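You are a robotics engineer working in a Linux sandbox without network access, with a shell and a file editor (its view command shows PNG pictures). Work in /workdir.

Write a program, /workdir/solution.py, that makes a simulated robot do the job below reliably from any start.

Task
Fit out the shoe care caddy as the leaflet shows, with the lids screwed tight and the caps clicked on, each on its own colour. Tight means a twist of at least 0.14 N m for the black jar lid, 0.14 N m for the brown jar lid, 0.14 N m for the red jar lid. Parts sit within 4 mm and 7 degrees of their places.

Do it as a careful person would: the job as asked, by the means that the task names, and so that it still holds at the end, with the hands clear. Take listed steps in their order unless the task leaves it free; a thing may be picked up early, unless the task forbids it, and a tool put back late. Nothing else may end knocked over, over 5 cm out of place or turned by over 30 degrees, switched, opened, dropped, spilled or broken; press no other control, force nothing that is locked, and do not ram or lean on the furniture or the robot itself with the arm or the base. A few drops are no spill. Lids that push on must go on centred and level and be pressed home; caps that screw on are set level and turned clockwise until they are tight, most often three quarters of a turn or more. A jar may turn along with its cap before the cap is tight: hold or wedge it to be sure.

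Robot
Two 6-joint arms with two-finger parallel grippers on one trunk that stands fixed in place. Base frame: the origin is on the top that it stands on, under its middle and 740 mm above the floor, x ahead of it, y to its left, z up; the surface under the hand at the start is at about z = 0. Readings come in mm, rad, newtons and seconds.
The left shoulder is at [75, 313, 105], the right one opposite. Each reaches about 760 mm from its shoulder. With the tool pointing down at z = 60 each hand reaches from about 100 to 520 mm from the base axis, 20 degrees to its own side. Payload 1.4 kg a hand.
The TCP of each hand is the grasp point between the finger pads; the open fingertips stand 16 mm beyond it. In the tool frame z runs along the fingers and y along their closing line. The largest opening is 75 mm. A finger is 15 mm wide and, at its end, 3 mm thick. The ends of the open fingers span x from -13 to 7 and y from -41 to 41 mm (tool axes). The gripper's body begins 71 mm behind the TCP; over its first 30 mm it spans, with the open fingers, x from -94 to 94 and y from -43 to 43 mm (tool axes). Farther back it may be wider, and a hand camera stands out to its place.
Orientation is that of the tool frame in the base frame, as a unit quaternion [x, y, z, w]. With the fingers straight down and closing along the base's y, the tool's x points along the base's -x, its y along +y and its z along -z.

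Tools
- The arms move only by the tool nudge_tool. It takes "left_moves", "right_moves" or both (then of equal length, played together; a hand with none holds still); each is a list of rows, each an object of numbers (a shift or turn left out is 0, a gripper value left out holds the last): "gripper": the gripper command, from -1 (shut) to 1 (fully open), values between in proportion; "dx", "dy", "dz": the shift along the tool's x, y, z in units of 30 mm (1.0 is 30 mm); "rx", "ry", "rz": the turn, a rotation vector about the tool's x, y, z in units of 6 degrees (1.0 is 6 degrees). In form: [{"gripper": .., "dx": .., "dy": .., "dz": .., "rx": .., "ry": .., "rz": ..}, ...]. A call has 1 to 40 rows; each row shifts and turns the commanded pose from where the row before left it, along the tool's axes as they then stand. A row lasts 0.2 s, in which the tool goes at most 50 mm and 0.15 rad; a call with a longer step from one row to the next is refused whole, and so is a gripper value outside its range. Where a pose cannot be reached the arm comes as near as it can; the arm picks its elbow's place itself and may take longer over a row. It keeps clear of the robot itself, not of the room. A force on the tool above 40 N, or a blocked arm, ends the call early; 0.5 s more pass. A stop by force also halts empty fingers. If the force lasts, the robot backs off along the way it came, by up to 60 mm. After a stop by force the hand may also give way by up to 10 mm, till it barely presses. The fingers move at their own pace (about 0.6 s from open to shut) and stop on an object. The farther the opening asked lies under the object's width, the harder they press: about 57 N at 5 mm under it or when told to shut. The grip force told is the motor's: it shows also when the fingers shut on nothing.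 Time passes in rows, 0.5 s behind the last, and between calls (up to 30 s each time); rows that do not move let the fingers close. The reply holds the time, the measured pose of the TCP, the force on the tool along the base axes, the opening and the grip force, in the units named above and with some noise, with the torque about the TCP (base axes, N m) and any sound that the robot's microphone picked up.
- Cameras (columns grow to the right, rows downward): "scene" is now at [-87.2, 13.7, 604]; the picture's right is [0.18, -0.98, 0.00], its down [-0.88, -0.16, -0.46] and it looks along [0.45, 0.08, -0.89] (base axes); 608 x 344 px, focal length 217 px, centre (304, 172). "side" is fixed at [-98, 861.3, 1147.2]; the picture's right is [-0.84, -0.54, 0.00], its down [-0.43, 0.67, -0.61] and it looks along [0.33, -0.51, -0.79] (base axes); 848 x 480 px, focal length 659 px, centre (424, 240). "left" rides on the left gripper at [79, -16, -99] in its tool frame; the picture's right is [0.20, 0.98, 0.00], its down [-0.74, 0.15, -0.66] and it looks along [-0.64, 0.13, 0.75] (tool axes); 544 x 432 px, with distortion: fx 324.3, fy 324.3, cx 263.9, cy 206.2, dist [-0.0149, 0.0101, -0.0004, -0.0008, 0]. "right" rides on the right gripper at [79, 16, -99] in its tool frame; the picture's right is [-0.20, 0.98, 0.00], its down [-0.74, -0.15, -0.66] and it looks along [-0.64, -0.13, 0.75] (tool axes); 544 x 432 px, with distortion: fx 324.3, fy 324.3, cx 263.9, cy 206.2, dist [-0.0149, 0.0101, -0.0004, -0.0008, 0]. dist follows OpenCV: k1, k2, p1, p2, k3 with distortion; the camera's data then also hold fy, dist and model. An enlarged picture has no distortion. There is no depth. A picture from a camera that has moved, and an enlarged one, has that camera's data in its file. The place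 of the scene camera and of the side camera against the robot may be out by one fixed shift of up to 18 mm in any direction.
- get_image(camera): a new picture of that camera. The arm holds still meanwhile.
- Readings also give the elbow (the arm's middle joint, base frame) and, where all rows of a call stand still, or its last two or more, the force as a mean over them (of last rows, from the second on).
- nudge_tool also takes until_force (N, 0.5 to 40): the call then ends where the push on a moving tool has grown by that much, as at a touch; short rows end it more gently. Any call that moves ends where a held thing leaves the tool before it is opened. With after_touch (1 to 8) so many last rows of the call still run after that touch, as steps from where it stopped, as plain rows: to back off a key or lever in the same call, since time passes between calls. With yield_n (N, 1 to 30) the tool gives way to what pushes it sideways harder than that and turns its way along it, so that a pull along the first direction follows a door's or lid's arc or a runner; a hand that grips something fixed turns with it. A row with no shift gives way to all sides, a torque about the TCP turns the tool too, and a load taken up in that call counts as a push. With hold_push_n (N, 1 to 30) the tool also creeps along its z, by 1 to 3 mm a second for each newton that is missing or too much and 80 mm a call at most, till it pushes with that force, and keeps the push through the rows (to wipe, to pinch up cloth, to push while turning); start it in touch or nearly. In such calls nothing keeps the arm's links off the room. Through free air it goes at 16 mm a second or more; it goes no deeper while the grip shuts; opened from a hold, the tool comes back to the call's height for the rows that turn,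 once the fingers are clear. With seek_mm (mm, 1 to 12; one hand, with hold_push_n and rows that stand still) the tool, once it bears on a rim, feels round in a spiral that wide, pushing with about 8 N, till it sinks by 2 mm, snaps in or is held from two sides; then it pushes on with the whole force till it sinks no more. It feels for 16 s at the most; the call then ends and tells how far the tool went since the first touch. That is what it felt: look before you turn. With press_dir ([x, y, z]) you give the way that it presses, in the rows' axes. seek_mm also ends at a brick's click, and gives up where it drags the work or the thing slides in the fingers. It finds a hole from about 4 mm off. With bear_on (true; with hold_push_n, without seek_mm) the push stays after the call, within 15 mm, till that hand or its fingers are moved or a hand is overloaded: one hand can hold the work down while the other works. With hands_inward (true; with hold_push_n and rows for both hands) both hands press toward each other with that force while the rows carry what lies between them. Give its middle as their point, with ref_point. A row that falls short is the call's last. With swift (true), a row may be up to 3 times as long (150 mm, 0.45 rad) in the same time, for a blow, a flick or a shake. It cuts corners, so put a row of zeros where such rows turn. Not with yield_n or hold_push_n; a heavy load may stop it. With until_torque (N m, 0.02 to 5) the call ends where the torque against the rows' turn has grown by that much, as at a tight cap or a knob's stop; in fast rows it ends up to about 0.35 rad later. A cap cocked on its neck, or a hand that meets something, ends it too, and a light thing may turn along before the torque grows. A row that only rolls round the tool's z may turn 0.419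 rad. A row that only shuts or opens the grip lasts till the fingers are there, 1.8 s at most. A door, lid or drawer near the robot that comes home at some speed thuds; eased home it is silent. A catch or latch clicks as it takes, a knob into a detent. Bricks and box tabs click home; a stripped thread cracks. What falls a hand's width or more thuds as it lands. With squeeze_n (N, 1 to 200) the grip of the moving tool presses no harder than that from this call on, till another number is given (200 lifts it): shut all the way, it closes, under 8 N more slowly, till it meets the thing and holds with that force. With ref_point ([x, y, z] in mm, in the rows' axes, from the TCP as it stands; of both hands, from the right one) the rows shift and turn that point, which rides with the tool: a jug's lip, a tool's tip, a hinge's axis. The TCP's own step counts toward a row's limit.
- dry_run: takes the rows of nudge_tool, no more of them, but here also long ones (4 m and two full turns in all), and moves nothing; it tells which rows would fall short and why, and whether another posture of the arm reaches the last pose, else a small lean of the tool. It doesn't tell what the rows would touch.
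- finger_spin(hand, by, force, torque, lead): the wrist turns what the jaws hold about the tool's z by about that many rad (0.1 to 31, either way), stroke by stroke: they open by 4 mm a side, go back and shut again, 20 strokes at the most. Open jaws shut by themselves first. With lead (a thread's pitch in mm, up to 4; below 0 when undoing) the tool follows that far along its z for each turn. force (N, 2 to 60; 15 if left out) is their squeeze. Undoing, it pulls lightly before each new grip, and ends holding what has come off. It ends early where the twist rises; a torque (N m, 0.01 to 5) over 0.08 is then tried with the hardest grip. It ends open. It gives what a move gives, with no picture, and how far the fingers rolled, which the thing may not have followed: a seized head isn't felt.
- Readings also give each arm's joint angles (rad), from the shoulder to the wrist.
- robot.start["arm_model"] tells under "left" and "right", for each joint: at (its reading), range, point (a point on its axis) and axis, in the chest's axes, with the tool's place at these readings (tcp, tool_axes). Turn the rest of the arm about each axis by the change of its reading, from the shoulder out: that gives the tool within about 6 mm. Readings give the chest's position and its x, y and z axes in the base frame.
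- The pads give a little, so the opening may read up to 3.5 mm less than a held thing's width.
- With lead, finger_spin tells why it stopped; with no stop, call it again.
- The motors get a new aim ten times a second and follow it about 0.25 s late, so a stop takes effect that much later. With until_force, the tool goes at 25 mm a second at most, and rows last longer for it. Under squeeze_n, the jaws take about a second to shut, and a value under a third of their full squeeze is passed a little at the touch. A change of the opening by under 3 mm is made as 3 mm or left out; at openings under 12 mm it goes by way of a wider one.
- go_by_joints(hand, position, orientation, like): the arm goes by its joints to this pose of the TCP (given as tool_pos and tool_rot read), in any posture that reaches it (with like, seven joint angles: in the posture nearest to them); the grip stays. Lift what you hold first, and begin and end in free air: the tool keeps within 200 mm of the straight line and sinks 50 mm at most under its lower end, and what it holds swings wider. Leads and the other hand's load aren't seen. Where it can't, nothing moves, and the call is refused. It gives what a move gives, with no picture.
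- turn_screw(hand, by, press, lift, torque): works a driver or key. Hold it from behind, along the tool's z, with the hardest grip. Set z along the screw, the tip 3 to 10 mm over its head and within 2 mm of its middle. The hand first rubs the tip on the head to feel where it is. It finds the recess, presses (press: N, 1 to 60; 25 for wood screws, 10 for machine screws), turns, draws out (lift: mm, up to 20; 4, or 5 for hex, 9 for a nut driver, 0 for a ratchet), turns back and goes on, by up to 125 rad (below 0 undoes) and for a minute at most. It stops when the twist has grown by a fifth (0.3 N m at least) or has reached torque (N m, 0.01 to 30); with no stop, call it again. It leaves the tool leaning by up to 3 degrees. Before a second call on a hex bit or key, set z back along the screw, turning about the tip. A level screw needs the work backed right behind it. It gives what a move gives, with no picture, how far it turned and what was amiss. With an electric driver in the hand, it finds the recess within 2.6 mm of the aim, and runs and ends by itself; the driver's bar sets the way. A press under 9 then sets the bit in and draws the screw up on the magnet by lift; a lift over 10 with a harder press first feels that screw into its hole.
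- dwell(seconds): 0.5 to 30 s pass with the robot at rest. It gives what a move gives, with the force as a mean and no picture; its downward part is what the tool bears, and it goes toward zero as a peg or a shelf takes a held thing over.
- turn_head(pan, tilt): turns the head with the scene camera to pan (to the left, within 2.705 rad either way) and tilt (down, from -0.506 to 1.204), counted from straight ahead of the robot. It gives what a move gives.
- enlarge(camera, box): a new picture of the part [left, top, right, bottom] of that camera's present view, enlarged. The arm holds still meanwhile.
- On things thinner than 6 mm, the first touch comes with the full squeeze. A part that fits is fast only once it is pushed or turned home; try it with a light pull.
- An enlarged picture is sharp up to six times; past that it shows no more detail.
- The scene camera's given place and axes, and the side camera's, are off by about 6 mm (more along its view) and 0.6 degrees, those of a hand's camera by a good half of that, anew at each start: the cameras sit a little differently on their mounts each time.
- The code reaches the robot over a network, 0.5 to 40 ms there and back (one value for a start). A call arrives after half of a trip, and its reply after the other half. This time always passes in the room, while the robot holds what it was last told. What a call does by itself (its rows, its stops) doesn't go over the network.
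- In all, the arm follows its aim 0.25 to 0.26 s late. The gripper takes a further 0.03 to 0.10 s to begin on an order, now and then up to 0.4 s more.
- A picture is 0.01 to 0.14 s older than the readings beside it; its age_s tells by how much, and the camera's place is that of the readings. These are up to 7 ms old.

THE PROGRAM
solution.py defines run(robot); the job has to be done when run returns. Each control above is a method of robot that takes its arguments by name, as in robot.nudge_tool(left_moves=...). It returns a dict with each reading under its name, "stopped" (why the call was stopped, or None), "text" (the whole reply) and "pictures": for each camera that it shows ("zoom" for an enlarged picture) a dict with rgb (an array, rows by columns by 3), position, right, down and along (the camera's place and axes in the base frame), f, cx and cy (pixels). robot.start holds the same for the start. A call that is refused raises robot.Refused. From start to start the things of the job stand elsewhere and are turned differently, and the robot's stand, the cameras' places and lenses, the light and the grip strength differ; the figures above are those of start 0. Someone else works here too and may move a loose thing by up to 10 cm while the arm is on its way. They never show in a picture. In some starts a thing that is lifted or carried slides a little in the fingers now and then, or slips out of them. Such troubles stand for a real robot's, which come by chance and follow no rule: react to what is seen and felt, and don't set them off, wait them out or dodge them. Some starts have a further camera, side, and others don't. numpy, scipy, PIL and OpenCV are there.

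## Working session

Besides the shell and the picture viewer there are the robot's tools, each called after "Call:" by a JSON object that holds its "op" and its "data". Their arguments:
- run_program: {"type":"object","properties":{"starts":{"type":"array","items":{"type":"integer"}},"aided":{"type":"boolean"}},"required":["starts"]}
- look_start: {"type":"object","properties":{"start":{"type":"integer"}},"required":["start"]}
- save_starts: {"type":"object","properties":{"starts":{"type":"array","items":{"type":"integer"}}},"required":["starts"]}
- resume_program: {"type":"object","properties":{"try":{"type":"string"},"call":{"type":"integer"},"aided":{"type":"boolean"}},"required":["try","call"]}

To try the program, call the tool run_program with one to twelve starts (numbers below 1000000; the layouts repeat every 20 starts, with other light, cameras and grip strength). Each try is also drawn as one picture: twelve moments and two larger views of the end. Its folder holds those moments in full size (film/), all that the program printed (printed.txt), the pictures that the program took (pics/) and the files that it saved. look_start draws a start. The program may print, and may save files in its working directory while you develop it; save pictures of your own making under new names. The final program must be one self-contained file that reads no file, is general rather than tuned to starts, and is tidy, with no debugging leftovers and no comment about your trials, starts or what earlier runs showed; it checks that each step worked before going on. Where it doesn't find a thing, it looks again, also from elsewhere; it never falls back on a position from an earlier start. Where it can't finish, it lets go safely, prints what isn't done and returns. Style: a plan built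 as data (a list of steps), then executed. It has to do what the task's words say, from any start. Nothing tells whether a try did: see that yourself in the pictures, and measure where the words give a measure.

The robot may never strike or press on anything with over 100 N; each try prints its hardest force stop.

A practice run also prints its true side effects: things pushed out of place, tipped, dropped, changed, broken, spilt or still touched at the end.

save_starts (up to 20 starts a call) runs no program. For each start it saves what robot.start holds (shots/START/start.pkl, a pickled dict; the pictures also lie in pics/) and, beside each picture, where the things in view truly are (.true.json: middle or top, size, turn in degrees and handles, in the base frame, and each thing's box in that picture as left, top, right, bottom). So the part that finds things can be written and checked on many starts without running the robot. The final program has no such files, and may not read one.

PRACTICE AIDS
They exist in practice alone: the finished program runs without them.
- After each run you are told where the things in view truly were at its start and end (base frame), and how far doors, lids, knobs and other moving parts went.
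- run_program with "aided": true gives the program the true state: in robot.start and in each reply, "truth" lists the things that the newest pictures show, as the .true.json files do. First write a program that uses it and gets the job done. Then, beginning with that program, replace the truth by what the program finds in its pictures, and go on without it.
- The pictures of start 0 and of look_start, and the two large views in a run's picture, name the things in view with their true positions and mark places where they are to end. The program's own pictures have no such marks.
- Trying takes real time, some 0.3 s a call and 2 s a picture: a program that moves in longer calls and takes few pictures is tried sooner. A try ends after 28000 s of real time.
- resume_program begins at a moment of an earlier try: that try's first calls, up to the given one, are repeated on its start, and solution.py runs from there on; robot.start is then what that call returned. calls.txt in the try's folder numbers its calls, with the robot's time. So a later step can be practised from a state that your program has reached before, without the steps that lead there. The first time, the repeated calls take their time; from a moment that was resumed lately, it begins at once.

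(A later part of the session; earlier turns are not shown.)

```bash
cd /workdir; cat dev/survey.py
```

```text
from rig import *
from itertools import product

# ------------------------------------------------------------------ survey

def in_axes(frame, spread):
    """A covariance given in the room's axes, in those of a frame."""
    turn = np.kron(np.eye(2), frame[:3, :3].T)
    return turn @ spread @ turn.T


def on_table(thing, frame):
    """The nearest pose flat on the table, and how unsure that is."""
    flat = pose([*frame[:2, 3], 0], rot("z", np.arctan2(frame[1, 0], frame[0, 0])))
    return flat, spread_of([10, 10, 0.2], [0.03, 0.03, 4])


# The things that stand about: name, shape, the middle and the radius of the part
# of the table to search first, and the headings to try.
FURNISHINGS = [
    ("rack", rack_shape(), (420, 400), 200, headings(range(-110, -69, 5))),
    ("caddy", caddy_shape(), (310, 60), 220, headings(range(0, 180, 10))),
    ("mat", mat_shape(), (330, -230), 200, headings(range(-16, 17, 8))),
    ("low tub", tub_shape(152.4, 82.7, 51.4, 40, (25, 75, 160)), (340, -480), 140, headings(range(-16, 17, 8))),
    ("high tub", tub_shape(145, 115, 103, 95, (185, 115, 135)), (330, 670), 140, headings(range(-12, 13, 6))),
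    ("leaflet", leaflet_shape(), (470, 80), 140, headings(range(-6, 7, 6))),
]
TIPPINGS = np.array([expm(deg(angle) * turn[0]) for angle in range(0, 21, 2) for turn in headings(range(0, 360, 15))])
NEEDED = ("caddy", "rack")
TILES = [(x, y) for y in (-280, 50, 380) for x in (390, 215)]  # views from the head that cover the table
SMALL_TILES = [(x, y) for y in range(-380, 500, 210) for x in (400, 220)]  # and from the hands


class Survey(Rig):
    """Finds the things on the table, and finds out how the cameras and arms sit."""

    def travel(self, arm, goal, grip=None):
        """Take the hand and its load to these joint angles, round what is in the way."""
        load = arm.load and (arm.load, arm.load.local)
        planner = Planner(arm.load, self.bodies(arm, arm.load))
        for leeway in (LEEWAY, 8.0):
            stations = planner.way(arm, arm.q, goal, max(arm.opening, grip or 0), load, leeway)
            if stations:
                return self.follow(arm, stations[1:], grip)
        raise Trouble(f"there is no free way for the {arm.hand} arm")

    def park(self, arm):
        if np.abs(arm.q - parking(arm)).max() > 0.2:
            self.travel(arm, parking(arm))

    def go_alone(self, arm, goal, grip=None):
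        """As travel, with the other arm out of the way."""
        for other in self.arms:
            if other is not arm:
                self.park(other)
        self.travel(arm, goal, grip)

    def wake(self):
        """Raise the arms out of the head's view, and see how each camera sits over its fingers."""
        for arm in self.arms:
            self.sight(self.view_of(arm.camera, self.robot.start["pictures"][arm.hand]), arm)
            rungs = Planner(None, []).ladder(arm, arm.q, arm.opening, None)[0]
            self.follow(arm, [*rungs[1:9], poised(arm, arm.q[0], 330, 240), parking(arm)])
        self.call("turn_head", pan=0.0, tilt=1.0)
        picture = self.robot.get_image(camera="scene")["pictures"]["scene"]
        self.head.put(View(picture).told, spread_of(11, 0.6))
        self.wide = self.view_of(self.head, picture)

    def doubt(self, thing):
        """How a thing may have moved without anybody having taken it away."""
        if isinstance(thing.parent, Arm):
            pads = adjoint(inv(thing.local) @ pose(PAD))
            return pads @ spread_of([3, 0.3, 3], [1.5, 6, 1.5]) @ pads.T
        if thing.parent is self.things["rack"]:
            return thing.spread([1, 1, 0.1], 1.5)
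        if thing.parent is not None:
            return thing.spread([1, 1, 0.3], 0.5) if thing.done else thing.spread([2, 2, 1], 3)
        keep = np.diag([1, 1, 1, 1, 1, 0.01 if isinstance(thing, Part) and thing.kind.round else 1])
        return keep @ in_axes(thing.frame, spread_of([6, 6, 0.1], [0.1, 0.1, 4])) @ keep

    def confirm(self, view, thing):
        """Fit a thing where it should be or near there, and take in what is seen."""
        fit = self.fit(view, thing)
        if isinstance(thing, Thing) and fit.count >= 15 and not (fit.good and fit.share > 0.7):
            wider = self.fit(view, thing, self.doubt(thing))
            slid = isinstance(thing.parent, Arm) and thing.tilt_between(wider.frame, thing.frame) > deg(5)
            wider.good &= wider.share > 0.75 and wider.merit > wider.share - 0.02 or not slid
            if wider.good and (not fit.good or wider.share > fit.share + 0.08 and wider.hits > 1.15 * fit.hits):
                thing.loosen(self.doubt(thing))
                fit = wider
        if fit.good:
            self.accept(view, thing, fit)
        return fit

    def look(self, arm, *things):
        view = self.hand_view(arm)
        fits = [self.confirm(view, thing) for thing in things]
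        for thing, fit in zip(things, fits):
            if fit.good and self.turn_about(view, thing):
                raise Trouble(f"the {thing.name} is the other way round")
        return fits

    def turn_about(self, view, cap):
        """A cap's outline is the same either way, but its open end is darker inside than on its rim.
        Turn the cap about if the view shows the other end than was thought."""
        if not (isinstance(cap, Part) and cap.kind is CAP and not isinstance(cap.parent, Part)):
            return False
        eye, length, angles = view.camera.frame[:3, 3], cap.shape.high[2], deg(np.arange(0, 360, 10))
        facing = unit(apply(inv(cap.frame), eye) - cap.shape.middle)[2]
        rings = apply(cap.frame, [[(r * np.cos(a), r * np.sin(a), length * (facing > 0)) for a in angles]
                                  for r in (7, 9, 12.7, 13.4, 14.1)])
        view.frame = view.camera.frame
        pixels, reach = view.project(rings), np.linalg.norm(rings - eye, axis=-1)
        depths = trace(self.bodies(cap), eye, view.rays(pixels.reshape(-1, 2)))[0].reshape(reach.shape)
        seen = (view.inside(pixels) & (depths > reach - 2)).all(0)
        if abs(facing) < 0.35 or seen.sum() < 22 or view.f < 0.7 * reach.mean():
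            return False
        light = np.log(view.sample(pixels[:, seen])[..., 2] + 25)
        low, middle = np.percentile(light[2:].max(0) - light[:2].mean(0), [25, 50])
        log('   cap end', cap.name, 'facing %.2f low %.2f middle %.2f' % (facing, low, middle))  # dev
        if not (low > 0.15 if facing > 0 else middle < 0.08):
            return False
        cap.put(cap.local @ pose(length * UP, rot("x", np.pi)), cap.spread(1.5, 2), cap.parent)
        return True

    def judge(self, view, thing, frame, settle):
        """Try a thing near a pose: how well it fits the view (0 to 1), and where.
        settle gives the nearest pose in which it can rest, and how unsure that is."""
        score, thing.known = 0.0, True
        for _ in range(2):
            thing.put(*settle(thing, frame))
            fit = self.fit(view, thing, within=3 + thing.shape.radius / 12)
            score, frame = fit.share * colour_fit(view, thing.shape, fit.frame, self.bodies(thing)), fit.frame
            if fit.count < 15 or score < 0.15:
                break
        thing.known = False
        return score * min(fit.count / (15 + 0.1 * len(thing.shape.points)), 1), frame

    def adopt(self, view, thing, frame, settle):
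        """Take a thing as found; where it stands on the table tells nothing about the camera."""
        thing.put(*settle(thing, frame))
        thing.known = True
        fit = self.fit(view, thing, within=3 + thing.shape.radius / 12)
        thing.loosen(in_axes(thing.frame, spread_of([100, 100, 0], 0)))
        self.accept(view, thing, fit)

    def from_hands(self, points, turn=-35, tilt=0):
        """Views of these points from the nearer free hand, each with its point and the radius that it covers."""
        for point in points:
            arm = max((arm for arm in self.arms if not arm.load), key=lambda arm: SIDE[arm.hand] * point[1])
            q = self.overlook(arm, np.array([*point[:2], 20.0]), turn * SIDE[arm.hand], tilt)
            if q is not None:
                self.go_alone(arm, q)
                yield self.hand_view(arm), point, 150

    def spot_furnishing(self, thing, view, middle, radius, axes):
        """Search a view for a large thing around a point; True if it is there."""
        thing.known, view.frame = False, view.camera.frame
        whole = joined([(thing.shape, np.eye(4)), *((rider.shape, rider.local) for rider in self.riders(thing))])
        frames = scan(view, whole, [pose([*middle, 0], turn) for turn in axes], self.bodies(), radius, 8, 200)
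        frames = [frame for frame in frames if frame[0, 3] > 160][:5]
        if frames and view is self.wide:
            view = self.head_view(frames[0][:3, 3] if thing.name == "leaflet" else apply(frames[0], thing.shape.middle), 500)
        if thing.name == "caddy":
            frames += [frame @ pose(rotation=rot("z", np.pi)) for frame in frames]
        trials = [self.judge(view, thing, frame, on_table) for frame in frames]
        log('furnishing', thing.name, [(round(s, 2), f[:2, 3].round()) for s, f in trials])  # dev
        score, frame = max(trials, key=lambda trial: trial[0], default=(0, None))
        if score > (0.25 if thing.name in NEEDED else 0.15):
            self.adopt(view, thing, frame, on_table)
        return thing.known

    def find_furnishing(self, thing, middle, radius, axes):
        """Search for a large thing near a point; if the job needs it, also everywhere and from the hands."""
        every = headings(range(0, 360, 10))
        if not (self.spot_furnishing(thing, self.wide, middle, radius, axes) or thing.name not in NEEDED
                or self.spot_furnishing(thing, self.wide_view(), (330, 0), 600, every)
                or any(self.spot_furnishing(thing, *sight, every) for sight in self.from_hands([middle, *TILES]))):
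            raise Trouble(f"the {thing.name} is not to be seen")

    def grounds(self):
        return [self.things[name] for name in (*NEEDED, "mat") if self.things[name].known]

    def ground_near(self, point):
        return min(self.grounds(), key=lambda ground: np.linalg.norm(apply(ground.frame, ground.shape.middle)[:2] - point[:2]))

    def terrain(self, points):
        """The height of the top under each point, and how far that is from changing."""
        level, margin = np.zeros(len(points)), np.full(len(points), FAR)
        for ground in self.grounds():
            local = apply(inv(ground.frame), points)
            beyond = np.maximum(ground.shape.low - local, local - ground.shape.high)[:, :2].max(1)
            level[beyond < 0], margin = MAT_TOP, np.minimum(margin, np.abs(beyond))
        return level, margin

    def rests(self, part, frame):
        """The poses near this one in which a loose part can rest: flat, or tipped over a mat's edge."""
        axes = min((a for attitude, _ in part.attitudes() for a in attitude), key=lambda a: -a[2] @ frame[2, :3])
        if part.kind.round and abs(axes[2, 2]) < 0.5:
            flat = rot("z", np.arctan2(frame[0, 2], -frame[1, 2])) @ rot("x", np.pi / 2)
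        else:
            sine = np.cross(frame[:3, :3] @ axes[2], UP)
            flat = expm(unit(sine) * np.arcsin(np.linalg.norm(sine))) @ frame[:3, :3]
        middle = apply(frame, part.shape.middle) * [1, 1, 0]
        points = (np.vstack([part.shape.points, part.skin]) - part.shape.middle) @ flat.T
        heights = (self.terrain(middle + points)[0] - TIPPINGS[:, 2] @ points.T).max(1)
        found = []
        for off_centre in ((0, 0), (5, 0), (-5, 0), (0, 5), (0, -5)):
            k = np.argmin(heights + TIPPINGS[:, 2, :2] @ off_centre + 6 * np.arccos(TIPPINGS[:, 2, 2]) * (part.kind is not LID))
            rest = pose(middle + heights[k] * UP, TIPPINGS[k] @ flat) @ pose(-part.shape.middle)
            found += [rest] if all(part.tilt_between(rest, other) > deg(6) for other in found) else []
        return found

    def settled(self, part, frame):
        """The nearest pose in which a part can rest, and how unsure that is."""
        rest = min(self.rests(part, frame), key=lambda rest: part.tilt_between(rest, frame))
        level = self.terrain(apply(rest, part.skin))[0]
        flat = np.ptp(level) == 0 or np.abs(rest[2, :3]).max() > 0.9999
        room = spread_of([5, 5, 0.3], [0.1, 0.1, 8]) if flat else spread_of([5, 5, 1], [2.5, 2.5, 8])
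        keep = np.diag([1, 1, 1, 1, 1, 0.01 if part.kind.round else 1])
        return rest, keep @ in_axes(rest, room) @ keep + spread_of(0.01, 0.001)

    def guess(self, part, view, middle, radius):
        """Poses around a point in which a view may show a loose part, with their scores."""
        view.frame, guesses, rivals = view.camera.frame, [], self.bodies()
        for attitude, chance in part.attitudes():
            frames = [part.resting(np.array(middle[:2]), axes, MAT_TOP / 2) for axes in attitude]
            free = [frame for frame in scan(view, part.shape, frames, rivals, radius, 4, 20)
                    if view.inside(view.project(apply(frame, part.skin))).all()
                    and clearances(part.balls(frame), rivals).min() > -7]
            for rest in [rest for frame in free[:3] for rest in self.rests(part, frame)]:
                score, frame = self.judge(view, part, rest, self.settled)
                score *= clearances(part.balls(frame), rivals).min() > -7
                log('   spot', part.name, f'{score:.2f}', frame[:3, 3], frame[2, :3])  # dev
                guesses.append((score * chance, frame, view))
            if any(score > (0.8 if part.kind in (BOTTLE, CAP) else 0.5) for score, *_ in guesses):
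                break
        return guesses

    def spot(self, part, sights):
        """Search views for a loose part; True if it is there."""
        part.known, guesses = False, []
        for sight in sights:
            guesses = sorted(guesses + self.guess(part, *sight), key=lambda guess: -guess[0])
            if guesses and guesses[0][0] > 0.62:
                break
        if guesses and guesses[0][0] > 0.36:
            best, frame, view = guesses[0]
            self.adopt(view, part, frame, self.settled)
            part.guesses = []
            for score, frame, _ in guesses:
                guess = inv(part.frame) @ frame
                if score > 0.6 * best and all(part.differs(guess, other) for _, other in part.guesses):
                    part.guesses.append((score, guess))
        return part.known

    def second_opinion(self, view, part):
        """Choose among the guesses at a part's pose by another view; False if that shows none of them."""
        if self.fit(view, part).count < 40:
            return True
        trials = [(score, *self.judge(view, part, frame, self.settled))
                  for score, frame in [(score, part.frame @ guess) for score, guess in part.guesses]]
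        log('   opinion', part.name, [(round(a, 2), round(b, 2), f[2, :3]) for a, b, f in trials])  # dev
        _, score, frame = max(trials, key=lambda trial: trial[0] + trial[1])
        if score > 0.25:
            self.adopt(view, part, frame, self.settled)
            self.turn_about(view, part)
            part.guesses = [(score, np.eye(4))]
        return part.known

    def search_by_head(self, parts, points):
        """Search around these points for those of the parts that aren't known."""
        missing = [part for part in parts if not part.known]
        sights = [(self.head_view([*point[:2], 20], 650), point, 260) for point in points if missing]
        for part in missing:
            self.spot(part, sights)

    def search_by_hands(self, parts, points):
        for point in points:
            missing = [part for part in parts if not part.known]
            for sight, part in product(self.from_hands([point] if missing else []), missing):
                self.spot(part, [sight])

    def clues(self, view, part, point):
        self.confirm(view, self.ground_near(point))
        view.frame = view.camera.frame
        return Clues(view, part.shape, self.bodies(part), np.array([*point[:2], 20]))

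    def hunt(self, part, clues, point, radius):
        """The distinct poses around a point in which these views may show a part, with their scores."""
        flat, found = [axes for attitude, _ in part.attitudes() for axes in attitude * (24 // len(attitude))], []
        for score, frame in Hunt(part.shape, self.bodies(part, *self.arms), point, radius).best(clues, flat):
            found += [(score, frame)] if all(part.differs(frame, other) for _, other in found) else []
        log('   hunt', part.name, [(round(s, 2), apply(f, part.shape.middle).round(), f[2, :3]) for s, f in found[:4]])  # dev
        return found

    def weigh(self, part, clues, frame):
        """Fit a part's edges in several views at once: how well that goes (0 to 1), and where."""
        sights = [(clue.view, clue.edges_at) for clue in clues]
        middle = adjoint(pose(part.shape.middle))
        frame = align(sights, frame, frame, middle @ part.spread(3, 5) @ middle.T, (8, 6, 5, 4, 3, 3)).frame
        fits = [align([sight], frame, frame, part.spread(0.2, 0.1), (3, 2)) for sight in sights]
        scores = [fit.share * colour_fit(clue.view, part.shape, fit.frame, clue.bodies) for fit, clue in zip(fits, clues)]
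        score = np.dot(scores, [fit.count for fit in fits]) / (sum(fit.count for fit in fits) + 15)
        log('   weigh', part.name, round(score, 2), apply(frame, part.shape.middle), frame[2, :3], [(round(f.share, 2), f.count) for f in fits])  # dev
        return score, frame

    def locate(self, part, point):
        """Find out from the head and from two sides how a part lies that is near a point; True if it is there."""
        part.known, point = False, np.array([*point[:2], 20])
        for arm in self.arms:
            self.park(arm)
        clues = [self.clues(self.head_view(point, 750), part, point)]
        for turn, tilt in ((-45, 0), (45, -25)):
            clues += [self.clues(view, part, point) for view, *_ in self.from_hands([point], turn, tilt)]
        found = self.hunt(part, clues, point, 70 + part.shape.radius)
        frames = [frame for score, frame in found[:5] if score > 0.7 * found[0][0]]
        frames += [rest for frame in frames[:2] for rest in self.rests(part, frame)[:1] if part.tilt_between(rest, frame) < 0.5]
        score, frame = max((self.weigh(part, clues, frame) for frame in frames), key=lambda entry: entry[0], default=(0, None))
        if score > 0.3:
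            rest, spread = self.settled(part, frame)
            flat = np.abs(apply(rest, part.skin) - apply(frame, part.skin))[:, 2].mean() < 2.5
            part.put(*(rest, spread) if flat else (frame, part.spread(1.2, 1.5)))
            part.known, part.guesses = True, [(score, np.eye(4))]
            log('   located', part.name, 'flat', flat, round(score, 2))  # dev
        return part.known

    def track_down(self, part, last):
        """Search for a part that is no longer where it was: near there first, and then everywhere."""
        part.known, tried = False, []
        for points in ([last], TILES):
            for arm in self.arms:
                self.park(arm)
            leads = [lead for point in points for lead in self.hunt(
                part, [self.clues(self.head_view([*point[:2], 20], 600), part, point)], point, 260)[:3]]
            leads.sort(key=lambda lead: -lead[0])
            for score, frame in leads[:6]:
                point = apply(frame, part.shape.middle)
                if score > max(0.15, 0.5 * leads[0][0]) and all(np.linalg.norm(point - other) > 70 for other in tried):
                    tried.append(point)
                    if self.locate(part, point):
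                        return
        self.search_by_hands([part], [last, *SMALL_TILES])

    def overlook(self, arm, point, turn, tilt):
        """Joint angles at which the hand's camera looks at a point from well above, best past the fingers."""
        away, options = point[:2] - FOOT[arm.hand][:2], []
        for swerve, extra, aside, distance in product((0, -0.5), range(-30, 41, 10), (12, 2, -8), range(290, 480, 45)):
            axes = tool_axes(np.arctan2(away[1], away[0]) + deg(turn) * (1 + swerve), deg(tilt + extra))
            camera = pose(rotation=axes) @ arm.camera.local @ pose(rotation=rot("x", deg(aside)))
            q = arm.joints_for(pose(point - distance * camera[:3, 2] - camera[:3, 3], axes))
            options.append((awkwardness(arm, q) - swerve + abs(extra) / 20 - aside / 12 + distance / 200, q))
        bodies = [*self.bodies(arm), (STAND, np.eye(4))]
        return next((q for cost, q in sorted(options, key=lambda entry: entry[0])
                     if cost < np.inf and clearances(arm_skin(arm, q, 75), bodies).min() > 45), None)

    def calibrate(self, arm):
        """Look at known things from a few postures, which shows how the arm's readings are off."""
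        own = self.things["rack" if arm.hand == "left" else "mat"]
        caddy = self.things["caddy"]
        for thing, turn, tilt in ((own, 0, 0), (caddy, 30, -10), (caddy, -30, 10)):
            q = self.overlook(arm, apply(thing.frame, thing.shape.middle), turn, tilt) if thing.known else None
            if q is not None:
                self.go_alone(arm, q)
                view = self.hand_view(arm)
                self.sight(view, arm)
                for other in sorted(self.grounds(), key=lambda other: other is not thing):
                    self.sight(view, other)
                log('arm', arm.hand, np.degrees(arm.errors[:9]), arm.errors[9:12])  # dev

    def inspect(self, parts):
        """Take a second look at loose parts from the hands, and search for those that aren't there."""
        seen = [part for part in parts if part.known]
        while seen:
            group = [part for part in seen if gap(part.frame, seen[0].frame)[0] < 150]
            for view, point, _ in self.from_hands([np.mean([part.frame[:2, 3] for part in group], 0)]):
                self.confirm(view, self.ground_near(point))
                for part in group:
                    if not self.second_opinion(view, part):
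                        log('doubted', part.name, part.frame[:3, 3], part.frame[2, :3])  # dev
                        self.spot(part, [(view, part.frame[:2, 3], 60)])
            seen = [part for part in seen if part not in group]
        self.search_by_hands(parts, SMALL_TILES)
        self.search_by_head(parts, TILES)

    def parts(self):
        return [self.things[step.name] for step in PLAN]

    def loose(self):
        """The parts that lie about, the large ones first."""
        return sorted((part for part in self.parts() if part.parent is None), key=lambda part: -np.prod(part.shape.high))

    def survey(self):
        for name, shape, *_ in FURNISHINGS:
            self.things[name] = Thing(self.belief, name, shape)
        for step in PLAN:
            part = self.things[step.name] = Part(self.belief, step)
            if step.racked:
                part.put(pose([*step.racked, MAT_TOP]), part.spread([0.6, 0.4, 0.2], 0.5), self.things["rack"])
                part.known = True
        self.wake()
        for name, _, *where in FURNISHINGS:
            self.find_furnishing(self.things[name], *where)
        self.search_by_head(self.loose(), TILES)
        for arm in self.arms:
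            self.calibrate(arm)
        self.inspect(self.loose())
```

```bash
cd /workdir; cat dev/rig.py; cat dev/parts.py
```

```text
from planning import *
import re
from devlog import *  # dev

# --------------------------------------------------------------------- rig


class Trouble(Exception):
    """A step did not go as expected."""


class Short(Trouble):
    """An arm could go only a share of its way."""

    def __init__(self, arm, share):
        super().__init__(f"the {arm.hand} arm fell short of its aim")
        self.share = share


def rows_between(poses):
    """The rows of nudge_tool that lead from each pose to the next."""
    twists = [twist_of(a, b) / np.repeat([30.0, deg(6)], 3) for a, b in zip(poses, poses[1:])]
    return [dict(zip(("dx", "dy", "dz", "rx", "ry", "rz"), map(float, twist))) for twist in twists]


def eased(place, pace):
    """Poses along place(0..1) that start and stop gently, at most pace mm apart."""
    probes = [place(share) for share in np.linspace(0, 1, 7)]
    length = 6 * max(max(d, 330 * a) for d, a in map(gap, probes, probes[1:])) / pace
    count = int(np.ceil(length + min(2.0, 0.5 * length) + 1e-6))
    speeds = np.minimum(np.minimum(np.arange(count), np.arange(count)[::-1]) + 1, 3)
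    return [place(share) for share in np.cumsum(speeds) / speeds.sum()]


class Rig:
    """The robot with its cameras, and what is known of the things around it."""

    def __init__(self, robot):
        self.robot, self.belief, self.things = robot, Belief(), {}
        self.arms = [Arm(self.belief, hand) for hand in SIDE]
        self.head = Node(self.belief, np.eye(4), np.zeros((6, 6)))
        self.wide, self.snaps = None, 0
        self.at_work = None  # the arm and the pose of its tool in the present move
        for arm in self.arms:
            arm.read(robot.start)
            arm.aimed = arm.reading

    def call(self, control, **arguments):
        reply = getattr(self.robot, control)(**arguments)
        for arm in self.arms:
            arm.read(reply)
        self.snaps += "snap" in reply["text"].partition("heard:")[2].partition("\n")[0]
        log_call(self, control, arguments, reply)  # dev
        return reply

    # ---- moving

    def nudge(self, arm, poses, grip=None, touch=False, **options):
        """One call that leads the arm's reading through these poses; grip is an opening in mm.
        In touch with something, the arm is meant to lag behind its aim."""
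        if poses and np.max(np.divide(gap(arm.aimed, poses[0]), [48, 0.145])) > 1:
            poses = [*eased(lambda share: blend(arm.aimed, poses[0], share), 45), *poses[1:]]
        rows = rows_between([arm.aimed, *poses]) or [{}]
        if grip is not None:
            rows[0]["gripper"] = float(np.clip(grip / 37.5 - 1, -1, 1))
        reply = self.call("nudge_tool", **{arm.hand + "_moves": rows}, **options)
        log_spring(arm, [] if reply["stopped"] else poses)  # dev
        short = re.search(r"out of reach, [^:]*: row (?:\d+, )*(\d+)", reply["text"])
        if reply["stopped"] or "hold_push_n" in options:
            arm.aimed = arm.reading
        elif short and poses:
            arm.aimed = poses[int(short[1]) - 1]
            raise Short(arm, int(short[1]) / len(poses))
        elif poses:
            scatter = 0.3 + max(np.multiply(gap(arm.aimed, poses[-1]), [1, 300])) / 150
            arm.aimed = blend(poses[-1], arm.reading, 0.0 if touch else min(scatter, 1.0))
        for holder in self.arms:
            if holder.load and not holder.load.fills(holder):
                part, holder.load = holder.load, None
                part.put(part.frame, part.spread(10, 10))
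                part.known = False
                raise Trouble(f"the {part.name} slipped out of the fingers")
        return reply

    def follow(self, arm, stations, grip=None, pace=40.0):
        """Pass through these joint angles in free air."""
        poses = []
        for a, b in zip([arm.q, *stations], stations):
            poses += eased(lambda share: forward(arm.hand, a + share * (b - a)), pace)
        for first in range(0, len(poses), 36):
            stopped = self.nudge(arm, poses[first:first + 36], grip)["stopped"]
            if stopped:
                raise Trouble(f"the {arm.hand} arm was stopped on its way: {stopped}")

    def aim(self, arm, tool):
        """What the arm reads when its tool truly has this pose."""
        q = arm.joints_for(tool)
        if slack(q) < -0.02:
            raise Trouble(f"the {arm.hand} arm can't reach there")
        return forward(arm.hand, q)

    def glide(self, arm, tool, pace=12.0, grip=None, **options):
        """Take the tool along a straight line to a pose."""
        start = arm.frame @ inv(arm.reading) @ arm.aimed
        poses = eased(lambda share: self.aim(arm, blend(start, tool, share)), max(pace, gap(start, tool)[0] / 30))
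        return self.nudge(arm, poses, grip, **options)

    def grip(self, arm, opening, **options):
        return self.nudge(arm, [], opening, **options)

    # ---- looking

    def bodies(self, *without):
        """The shapes and poses of all that is known, but for the given things and arms."""
        found = [(thing.shape, thing.frame) for thing in self.things.values() if thing.placed and thing not in without]
        for arm in self.arms:
            found += [] if arm in without else arm.bodies(arm.q, arm.opening)
        return found

    def riders(self, thing):
        """The parts that have been fitted to a thing."""
        return [other for other in self.things.values() if other.done and other.parent is thing]

    def view_of(self, camera, picture):
        view = View(picture, camera.frame)
        view.camera = camera
        balance(view, self.bodies())
        log_view(self, view, picture)  # dev
        return view

    def hand_view(self, arm):
        return self.view_of(arm.camera, self.robot.get_image(camera=arm.hand)["pictures"][arm.hand])

    def wide_view(self):
        self.wide = self.view_of(self.head, self.robot.get_image(camera="scene")["pictures"]["scene"])
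        return self.wide

    def head_view(self, point, focal):
        """An enlarged view from the head around a point in the room."""
        self.wide.frame = self.head.frame
        half = self.wide.size / 2 * self.wide.f / focal
        middle = np.clip(self.wide.project(point), half, self.wide.size - half)
        reply = self.robot.enlarge(camera="scene", box=[*map(float, middle - half), *map(float, middle + half)])
        return self.view_of(self.head, reply["pictures"]["zoom"])

    def fit(self, view, thing, doubt=0.0, within=FAR):
        """Fit a thing in a view, starting from the belief with some more doubt, or within so many mm of it."""
        view.frame, frame, riders = view.camera.frame, thing.frame, self.riders(thing)
        spread, others = self.belief.relative(view.camera, thing)[2] + doubt, self.bodies(thing, *riders)
        spread = np.linalg.inv(np.linalg.inv(spread) + np.linalg.inv(spread_of(within, FAR)))

        def edges_at(place):
            return outline(view, thing.shape, place, others, [(rider.shape, rider.local) for rider in riders])

        points, tangents = edges_at(frame)[:2]
        if len(points) < 8:
            return Fit(frame, np.zeros((6, 6)))
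        scale = view.f * np.mean(1 / np.linalg.norm(apply(frame, points) - view.frame[:3, 3], axis=1))
        if scale > 1.2 * thing.finest:
            view, scale = view.shrunk(scale / thing.finest), thing.finest
        jacobian = edge_geometry(view, frame, points, tangents)[2]
        blur = np.sqrt(np.mean(np.sum(jacobian @ spread * jacobian, 1)))
        fit = align([(view, edges_at)], frame, frame, spread, (5, 3, 2, 2)) if blur < 3.5 else Fit(frame, np.zeros((6, 6)))
        if fit.merit < (0.75 if blur < 2.5 else 0.85) and blur > 1.0:
            searched = search(view, edges_at, frame, spread)
            fit = searched if searched.merit > fit.merit + 0.02 and searched.hits > fit.hits else fit
        fit.good = fit.merit > 0.5 and fit.count >= min(15 + 4 * blur, 150)
        # Neighbouring edges share their errors, so many count little more than a few.
        fit.trust = min(40 / max(fit.count, 40) * 0.5 / (0.25 + (0.25 * scale) ** 2), 1.0)
        log_fit(self, view, thing, fit, blur, spread)  # dev
        return fit

    def accept(self, view, thing, fit):
        """Correct the belief by a fit."""
        self.belief.absorb(view.camera, thing, inv(view.camera.frame) @ fit.frame, fit.information, fit.trust)

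    def sight(self, view, thing, doubt=None):
        """Look for a thing where it should be, and take in what is seen."""
        fit = self.fit(view, thing, 0.0 if doubt is None else doubt)
        if fit.good:
            if doubt is not None:
                thing.loosen(doubt)
            self.accept(view, thing, fit)
        return fit
from belief import *

# ------------------------------------------------------------------- parts

PAD = np.array([-2.0, 0.0, 8.0])  # the middle of the finger pads, in the tool's frame
LYING = [turn @ rot("x", np.pi / 2) for turn in headings(range(0, 360, 15))]


@dataclass(frozen=True)
class Kind:
    build: object  # makes the shape
    width: float  # between the fingers
    spots: tuple  # (x, z) where the pads may take it, the best first
    depth: float  # how far it goes into or onto its seat
    spares: tuple = ()  # (x, z, width) where they may take it when it has fallen
    edges: tuple = ()  # (x, z, width, slant) where they may take a plate from edge to edge

    @property
    def round(self):
        return not self.edges


DIVIDER = Kind(divider_shape, 6.0, ((28, 29), (45, 29), (-15, 29), (-45, 29)), 42.0,
               edges=((25, 21, 42, 0), (-25, 21, 42, 0), (65, 21, 42, 0), (-65, 21, 42, 0)))
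PANEL = Kind(panel_shape, 6.0, ((0, 104), (62, 84), (-62, 84), (85, 58), (-85, 58)), 42.0,
             spares=((0, 20, 6), (120, 21, 6), (-120, 21, 6)),
             edges=((0, 106, 20, 0), (25, 106, 20, 0), (-25, 106, 20, 0), (125, 21, 42, 0), (-125, 21, 42, 0)))
HORN = Kind(horn_shape, 4.0, ((0, 90),), 28.3, spares=((0, 15, 4), (0, 45, 4)), edges=((0, 30, 22, 90), (0, 12, 22, 90)))
JAR = Kind(jar_shape, 50.0, ((0, 27),), 9.6, spares=((0, 12, 50),))
LID = Kind(lid_shape, 52.0, ((0, 10.5), (0, 12.5), (0, 15)), 8.0, spares=((0, 4.5, 52), (0, 1, 52)))
BOTTLE = Kind(bottle_shape, 30.0, ((0, 60), (0, 45)), 17.6, spares=((0, 25, 30), (0, 10, 30)))
CAP = Kind(cap_shape, 29.8, ((0, 14), (0, 17)), 18.0, spares=((0, 9, 29.8), (0, 4, 29.8)))
DAUBER = Kind(dauber_shape, 25.0, ((0, 96),), 29.6, spares=((0, 55, 15.3), (0, 35, 15.3), (0, 12, 15.3), (0, 104, 25)))


@dataclass
class Pinch:
    """A place on a part where the fingers can take it."""
    frame: np.ndarray  # at the middle of the pads, with y along their closing line
    width: float
    usual: bool  # fit for putting the part in its place
    shallow: bool = False  # only the fingertips get hold


def pinches(kind):
    return ([Pinch(pose([x, 0, z]), kind.width, True) for x, z in kind.spots]
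            + [Pinch(pose([x, 0, z]), width, False) for x, z, width in kind.spares]
            + [Pinch(pose([x, 8.5 - kind.width / 2, z], rot("y", deg(slant + flip)) @ rot("x", -np.pi / 2)), width, False, True)
               for x, z, width, slant in kind.edges for flip in (0, 180)])


@dataclass(frozen=True)
class Step:
    """One line of the leaflet: a part, what it goes on, and where on that."""
    name: str
    kind: Kind
    colour: str
    base: str
    seat: tuple  # x, y, z and turn (degrees) in the base's frame
    action: str = "insert"
    racked: tuple = None  # x and y of its holder on the rack


PLAN = [
    Step("first divider", DIVIDER, None, "caddy", (-47.5, 0, FLOOR, 90), racked=(0, -55)),
    Step("second divider", DIVIDER, None, "caddy", (47.5, 0, FLOOR, 90), racked=(0, -110)),
    Step("handle panel", PANEL, None, "caddy", (0, 0, FLOOR, 0), racked=(0, 0)),
    Step("black jar", JAR, "black", "caddy", (-95, -45, FLOOR, 0)),
    Step("brown jar", JAR, "brown", "caddy", (0, -45, FLOOR, 0)),
    Step("red jar", JAR, "red", "caddy", (95, -45, FLOOR, 0)),
    Step("black lid", LID, "black", "black jar", (0, 0, 38, 0), "screw"),
    Step("brown lid", LID, "brown", "brown jar", (0, 0, 38, 0), "screw"),
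    Step("red lid", LID, "red", "red jar", (0, 0, 38, 0), "screw"),
    Step("white bottle", BOTTLE, "white", "caddy", (-76, 49, FLOOR, 0)),
    Step("blue bottle", BOTTLE, "blue", "caddy", (114, 49, FLOOR, 0)),
    Step("white cap", CAP, "white", "white bottle", (0, 0, 76, 0), "click"),
    Step("blue cap", CAP, "blue", "blue bottle", (0, 0, 76, 0), "click"),
    Step("black dauber", DAUBER, "black", "caddy", (-117, 49, FLOOR, 0), racked=(-35, -177)),
    Step("brown dauber", DAUBER, "brown", "caddy", (-22, 49, FLOOR, 0), racked=(35, -177)),
    Step("red dauber", DAUBER, "red", "caddy", (73, 49, FLOOR, 0), racked=(-105, -177)),
    Step("shoe horn", HORN, None, "caddy", (20, 49, FLOOR, 0), racked=(100, -177)),
]


class Part(Thing):
    finest = 2.2

    def __init__(self, belief, step):
        kind = step.kind
        super().__init__(belief, step.name, kind.build(PAINT[step.colour]) if step.colour else kind.build())
        self.step, self.kind, self.pinches = step, kind, pinches(kind)
        self.guesses = [(0.0, np.eye(4))]  # poses from its own that a view left open, with their scores
        self.shunned = []  # the arms and tool poses with which something went wrong
        self.turned = 0.0  # how far it has been screwed on
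        self.seat = pose(step.seat[:3], rot("z", deg(step.seat[3])))
        sides = np.vstack([self.shape.edges(np.array(eye))[0] for eye in ((FAR, 0, 0), (0, FAR, 0))])
        self.skin = sides[np.unique((sides // 7).astype(int), axis=0, return_index=True)[1]]

    def spread(self, shift, turn):
        """As spread_of; a round part's turn about its own axis is of no interest."""
        return spread_of(shift, np.broadcast_to(turn, 3) * [1, 1, 0.01 if self.kind.round else 1])

    def pinch(self, hold):
        """The pinch that a pose in the hand comes nearest to."""
        point, line = apply(inv(hold), PAD), hold[1, :3] * (not self.kind.round)
        return min(self.pinches, key=lambda p: np.linalg.norm(p.frame[:3, 3] - point) - 200 * abs(p.frame[:3, 1] @ line))

    def fills(self, arm):
        """Whether a hand's shut fingers stand so far apart that they can be holding the part."""
        width = self.pinch(inv(arm.frame) @ self.frame).width
        return 0.85 * width - 1.5 < arm.opening < width + 3

    def tilt_between(self, a, b):
        """The angle between two of its poses, but for a round part's turn about its own axis."""
        return np.arccos(np.clip(a[:3, 2] @ b[:3, 2], -1, 1)) if self.kind.round else gap(a, b)[1]

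    def differs(self, a, b):
        return gap(a, b)[0] > 10 or self.tilt_between(a, b) > deg(6)

    def resting(self, xy, axes, level):
        """The pose with these axes whose middle is over xy and that touches the level."""
        lowest = (np.vstack(self.shape.corners) @ axes[2]).min()
        return pose([*(xy - (axes @ self.shape.middle)[:2]), level - lowest], axes)

    def attitudes(self):
        """The ways it can stand or lie on a flat top, and how likely each is."""
        if not self.kind.round:
            return [(LYING, 1.0), (headings(range(0, 180, 15)), 0.9)]
        return [([np.eye(3)], 1.0), (LYING, 0.65 if self.kind is LID else 0.95), ([rot("x", np.pi)], 0.7)]

    def balls(self, frame):
        """Its skin in this pose, as balls of no size."""
        return np.c_[apply(frame, self.skin), np.zeros(len(self.skin))]
```

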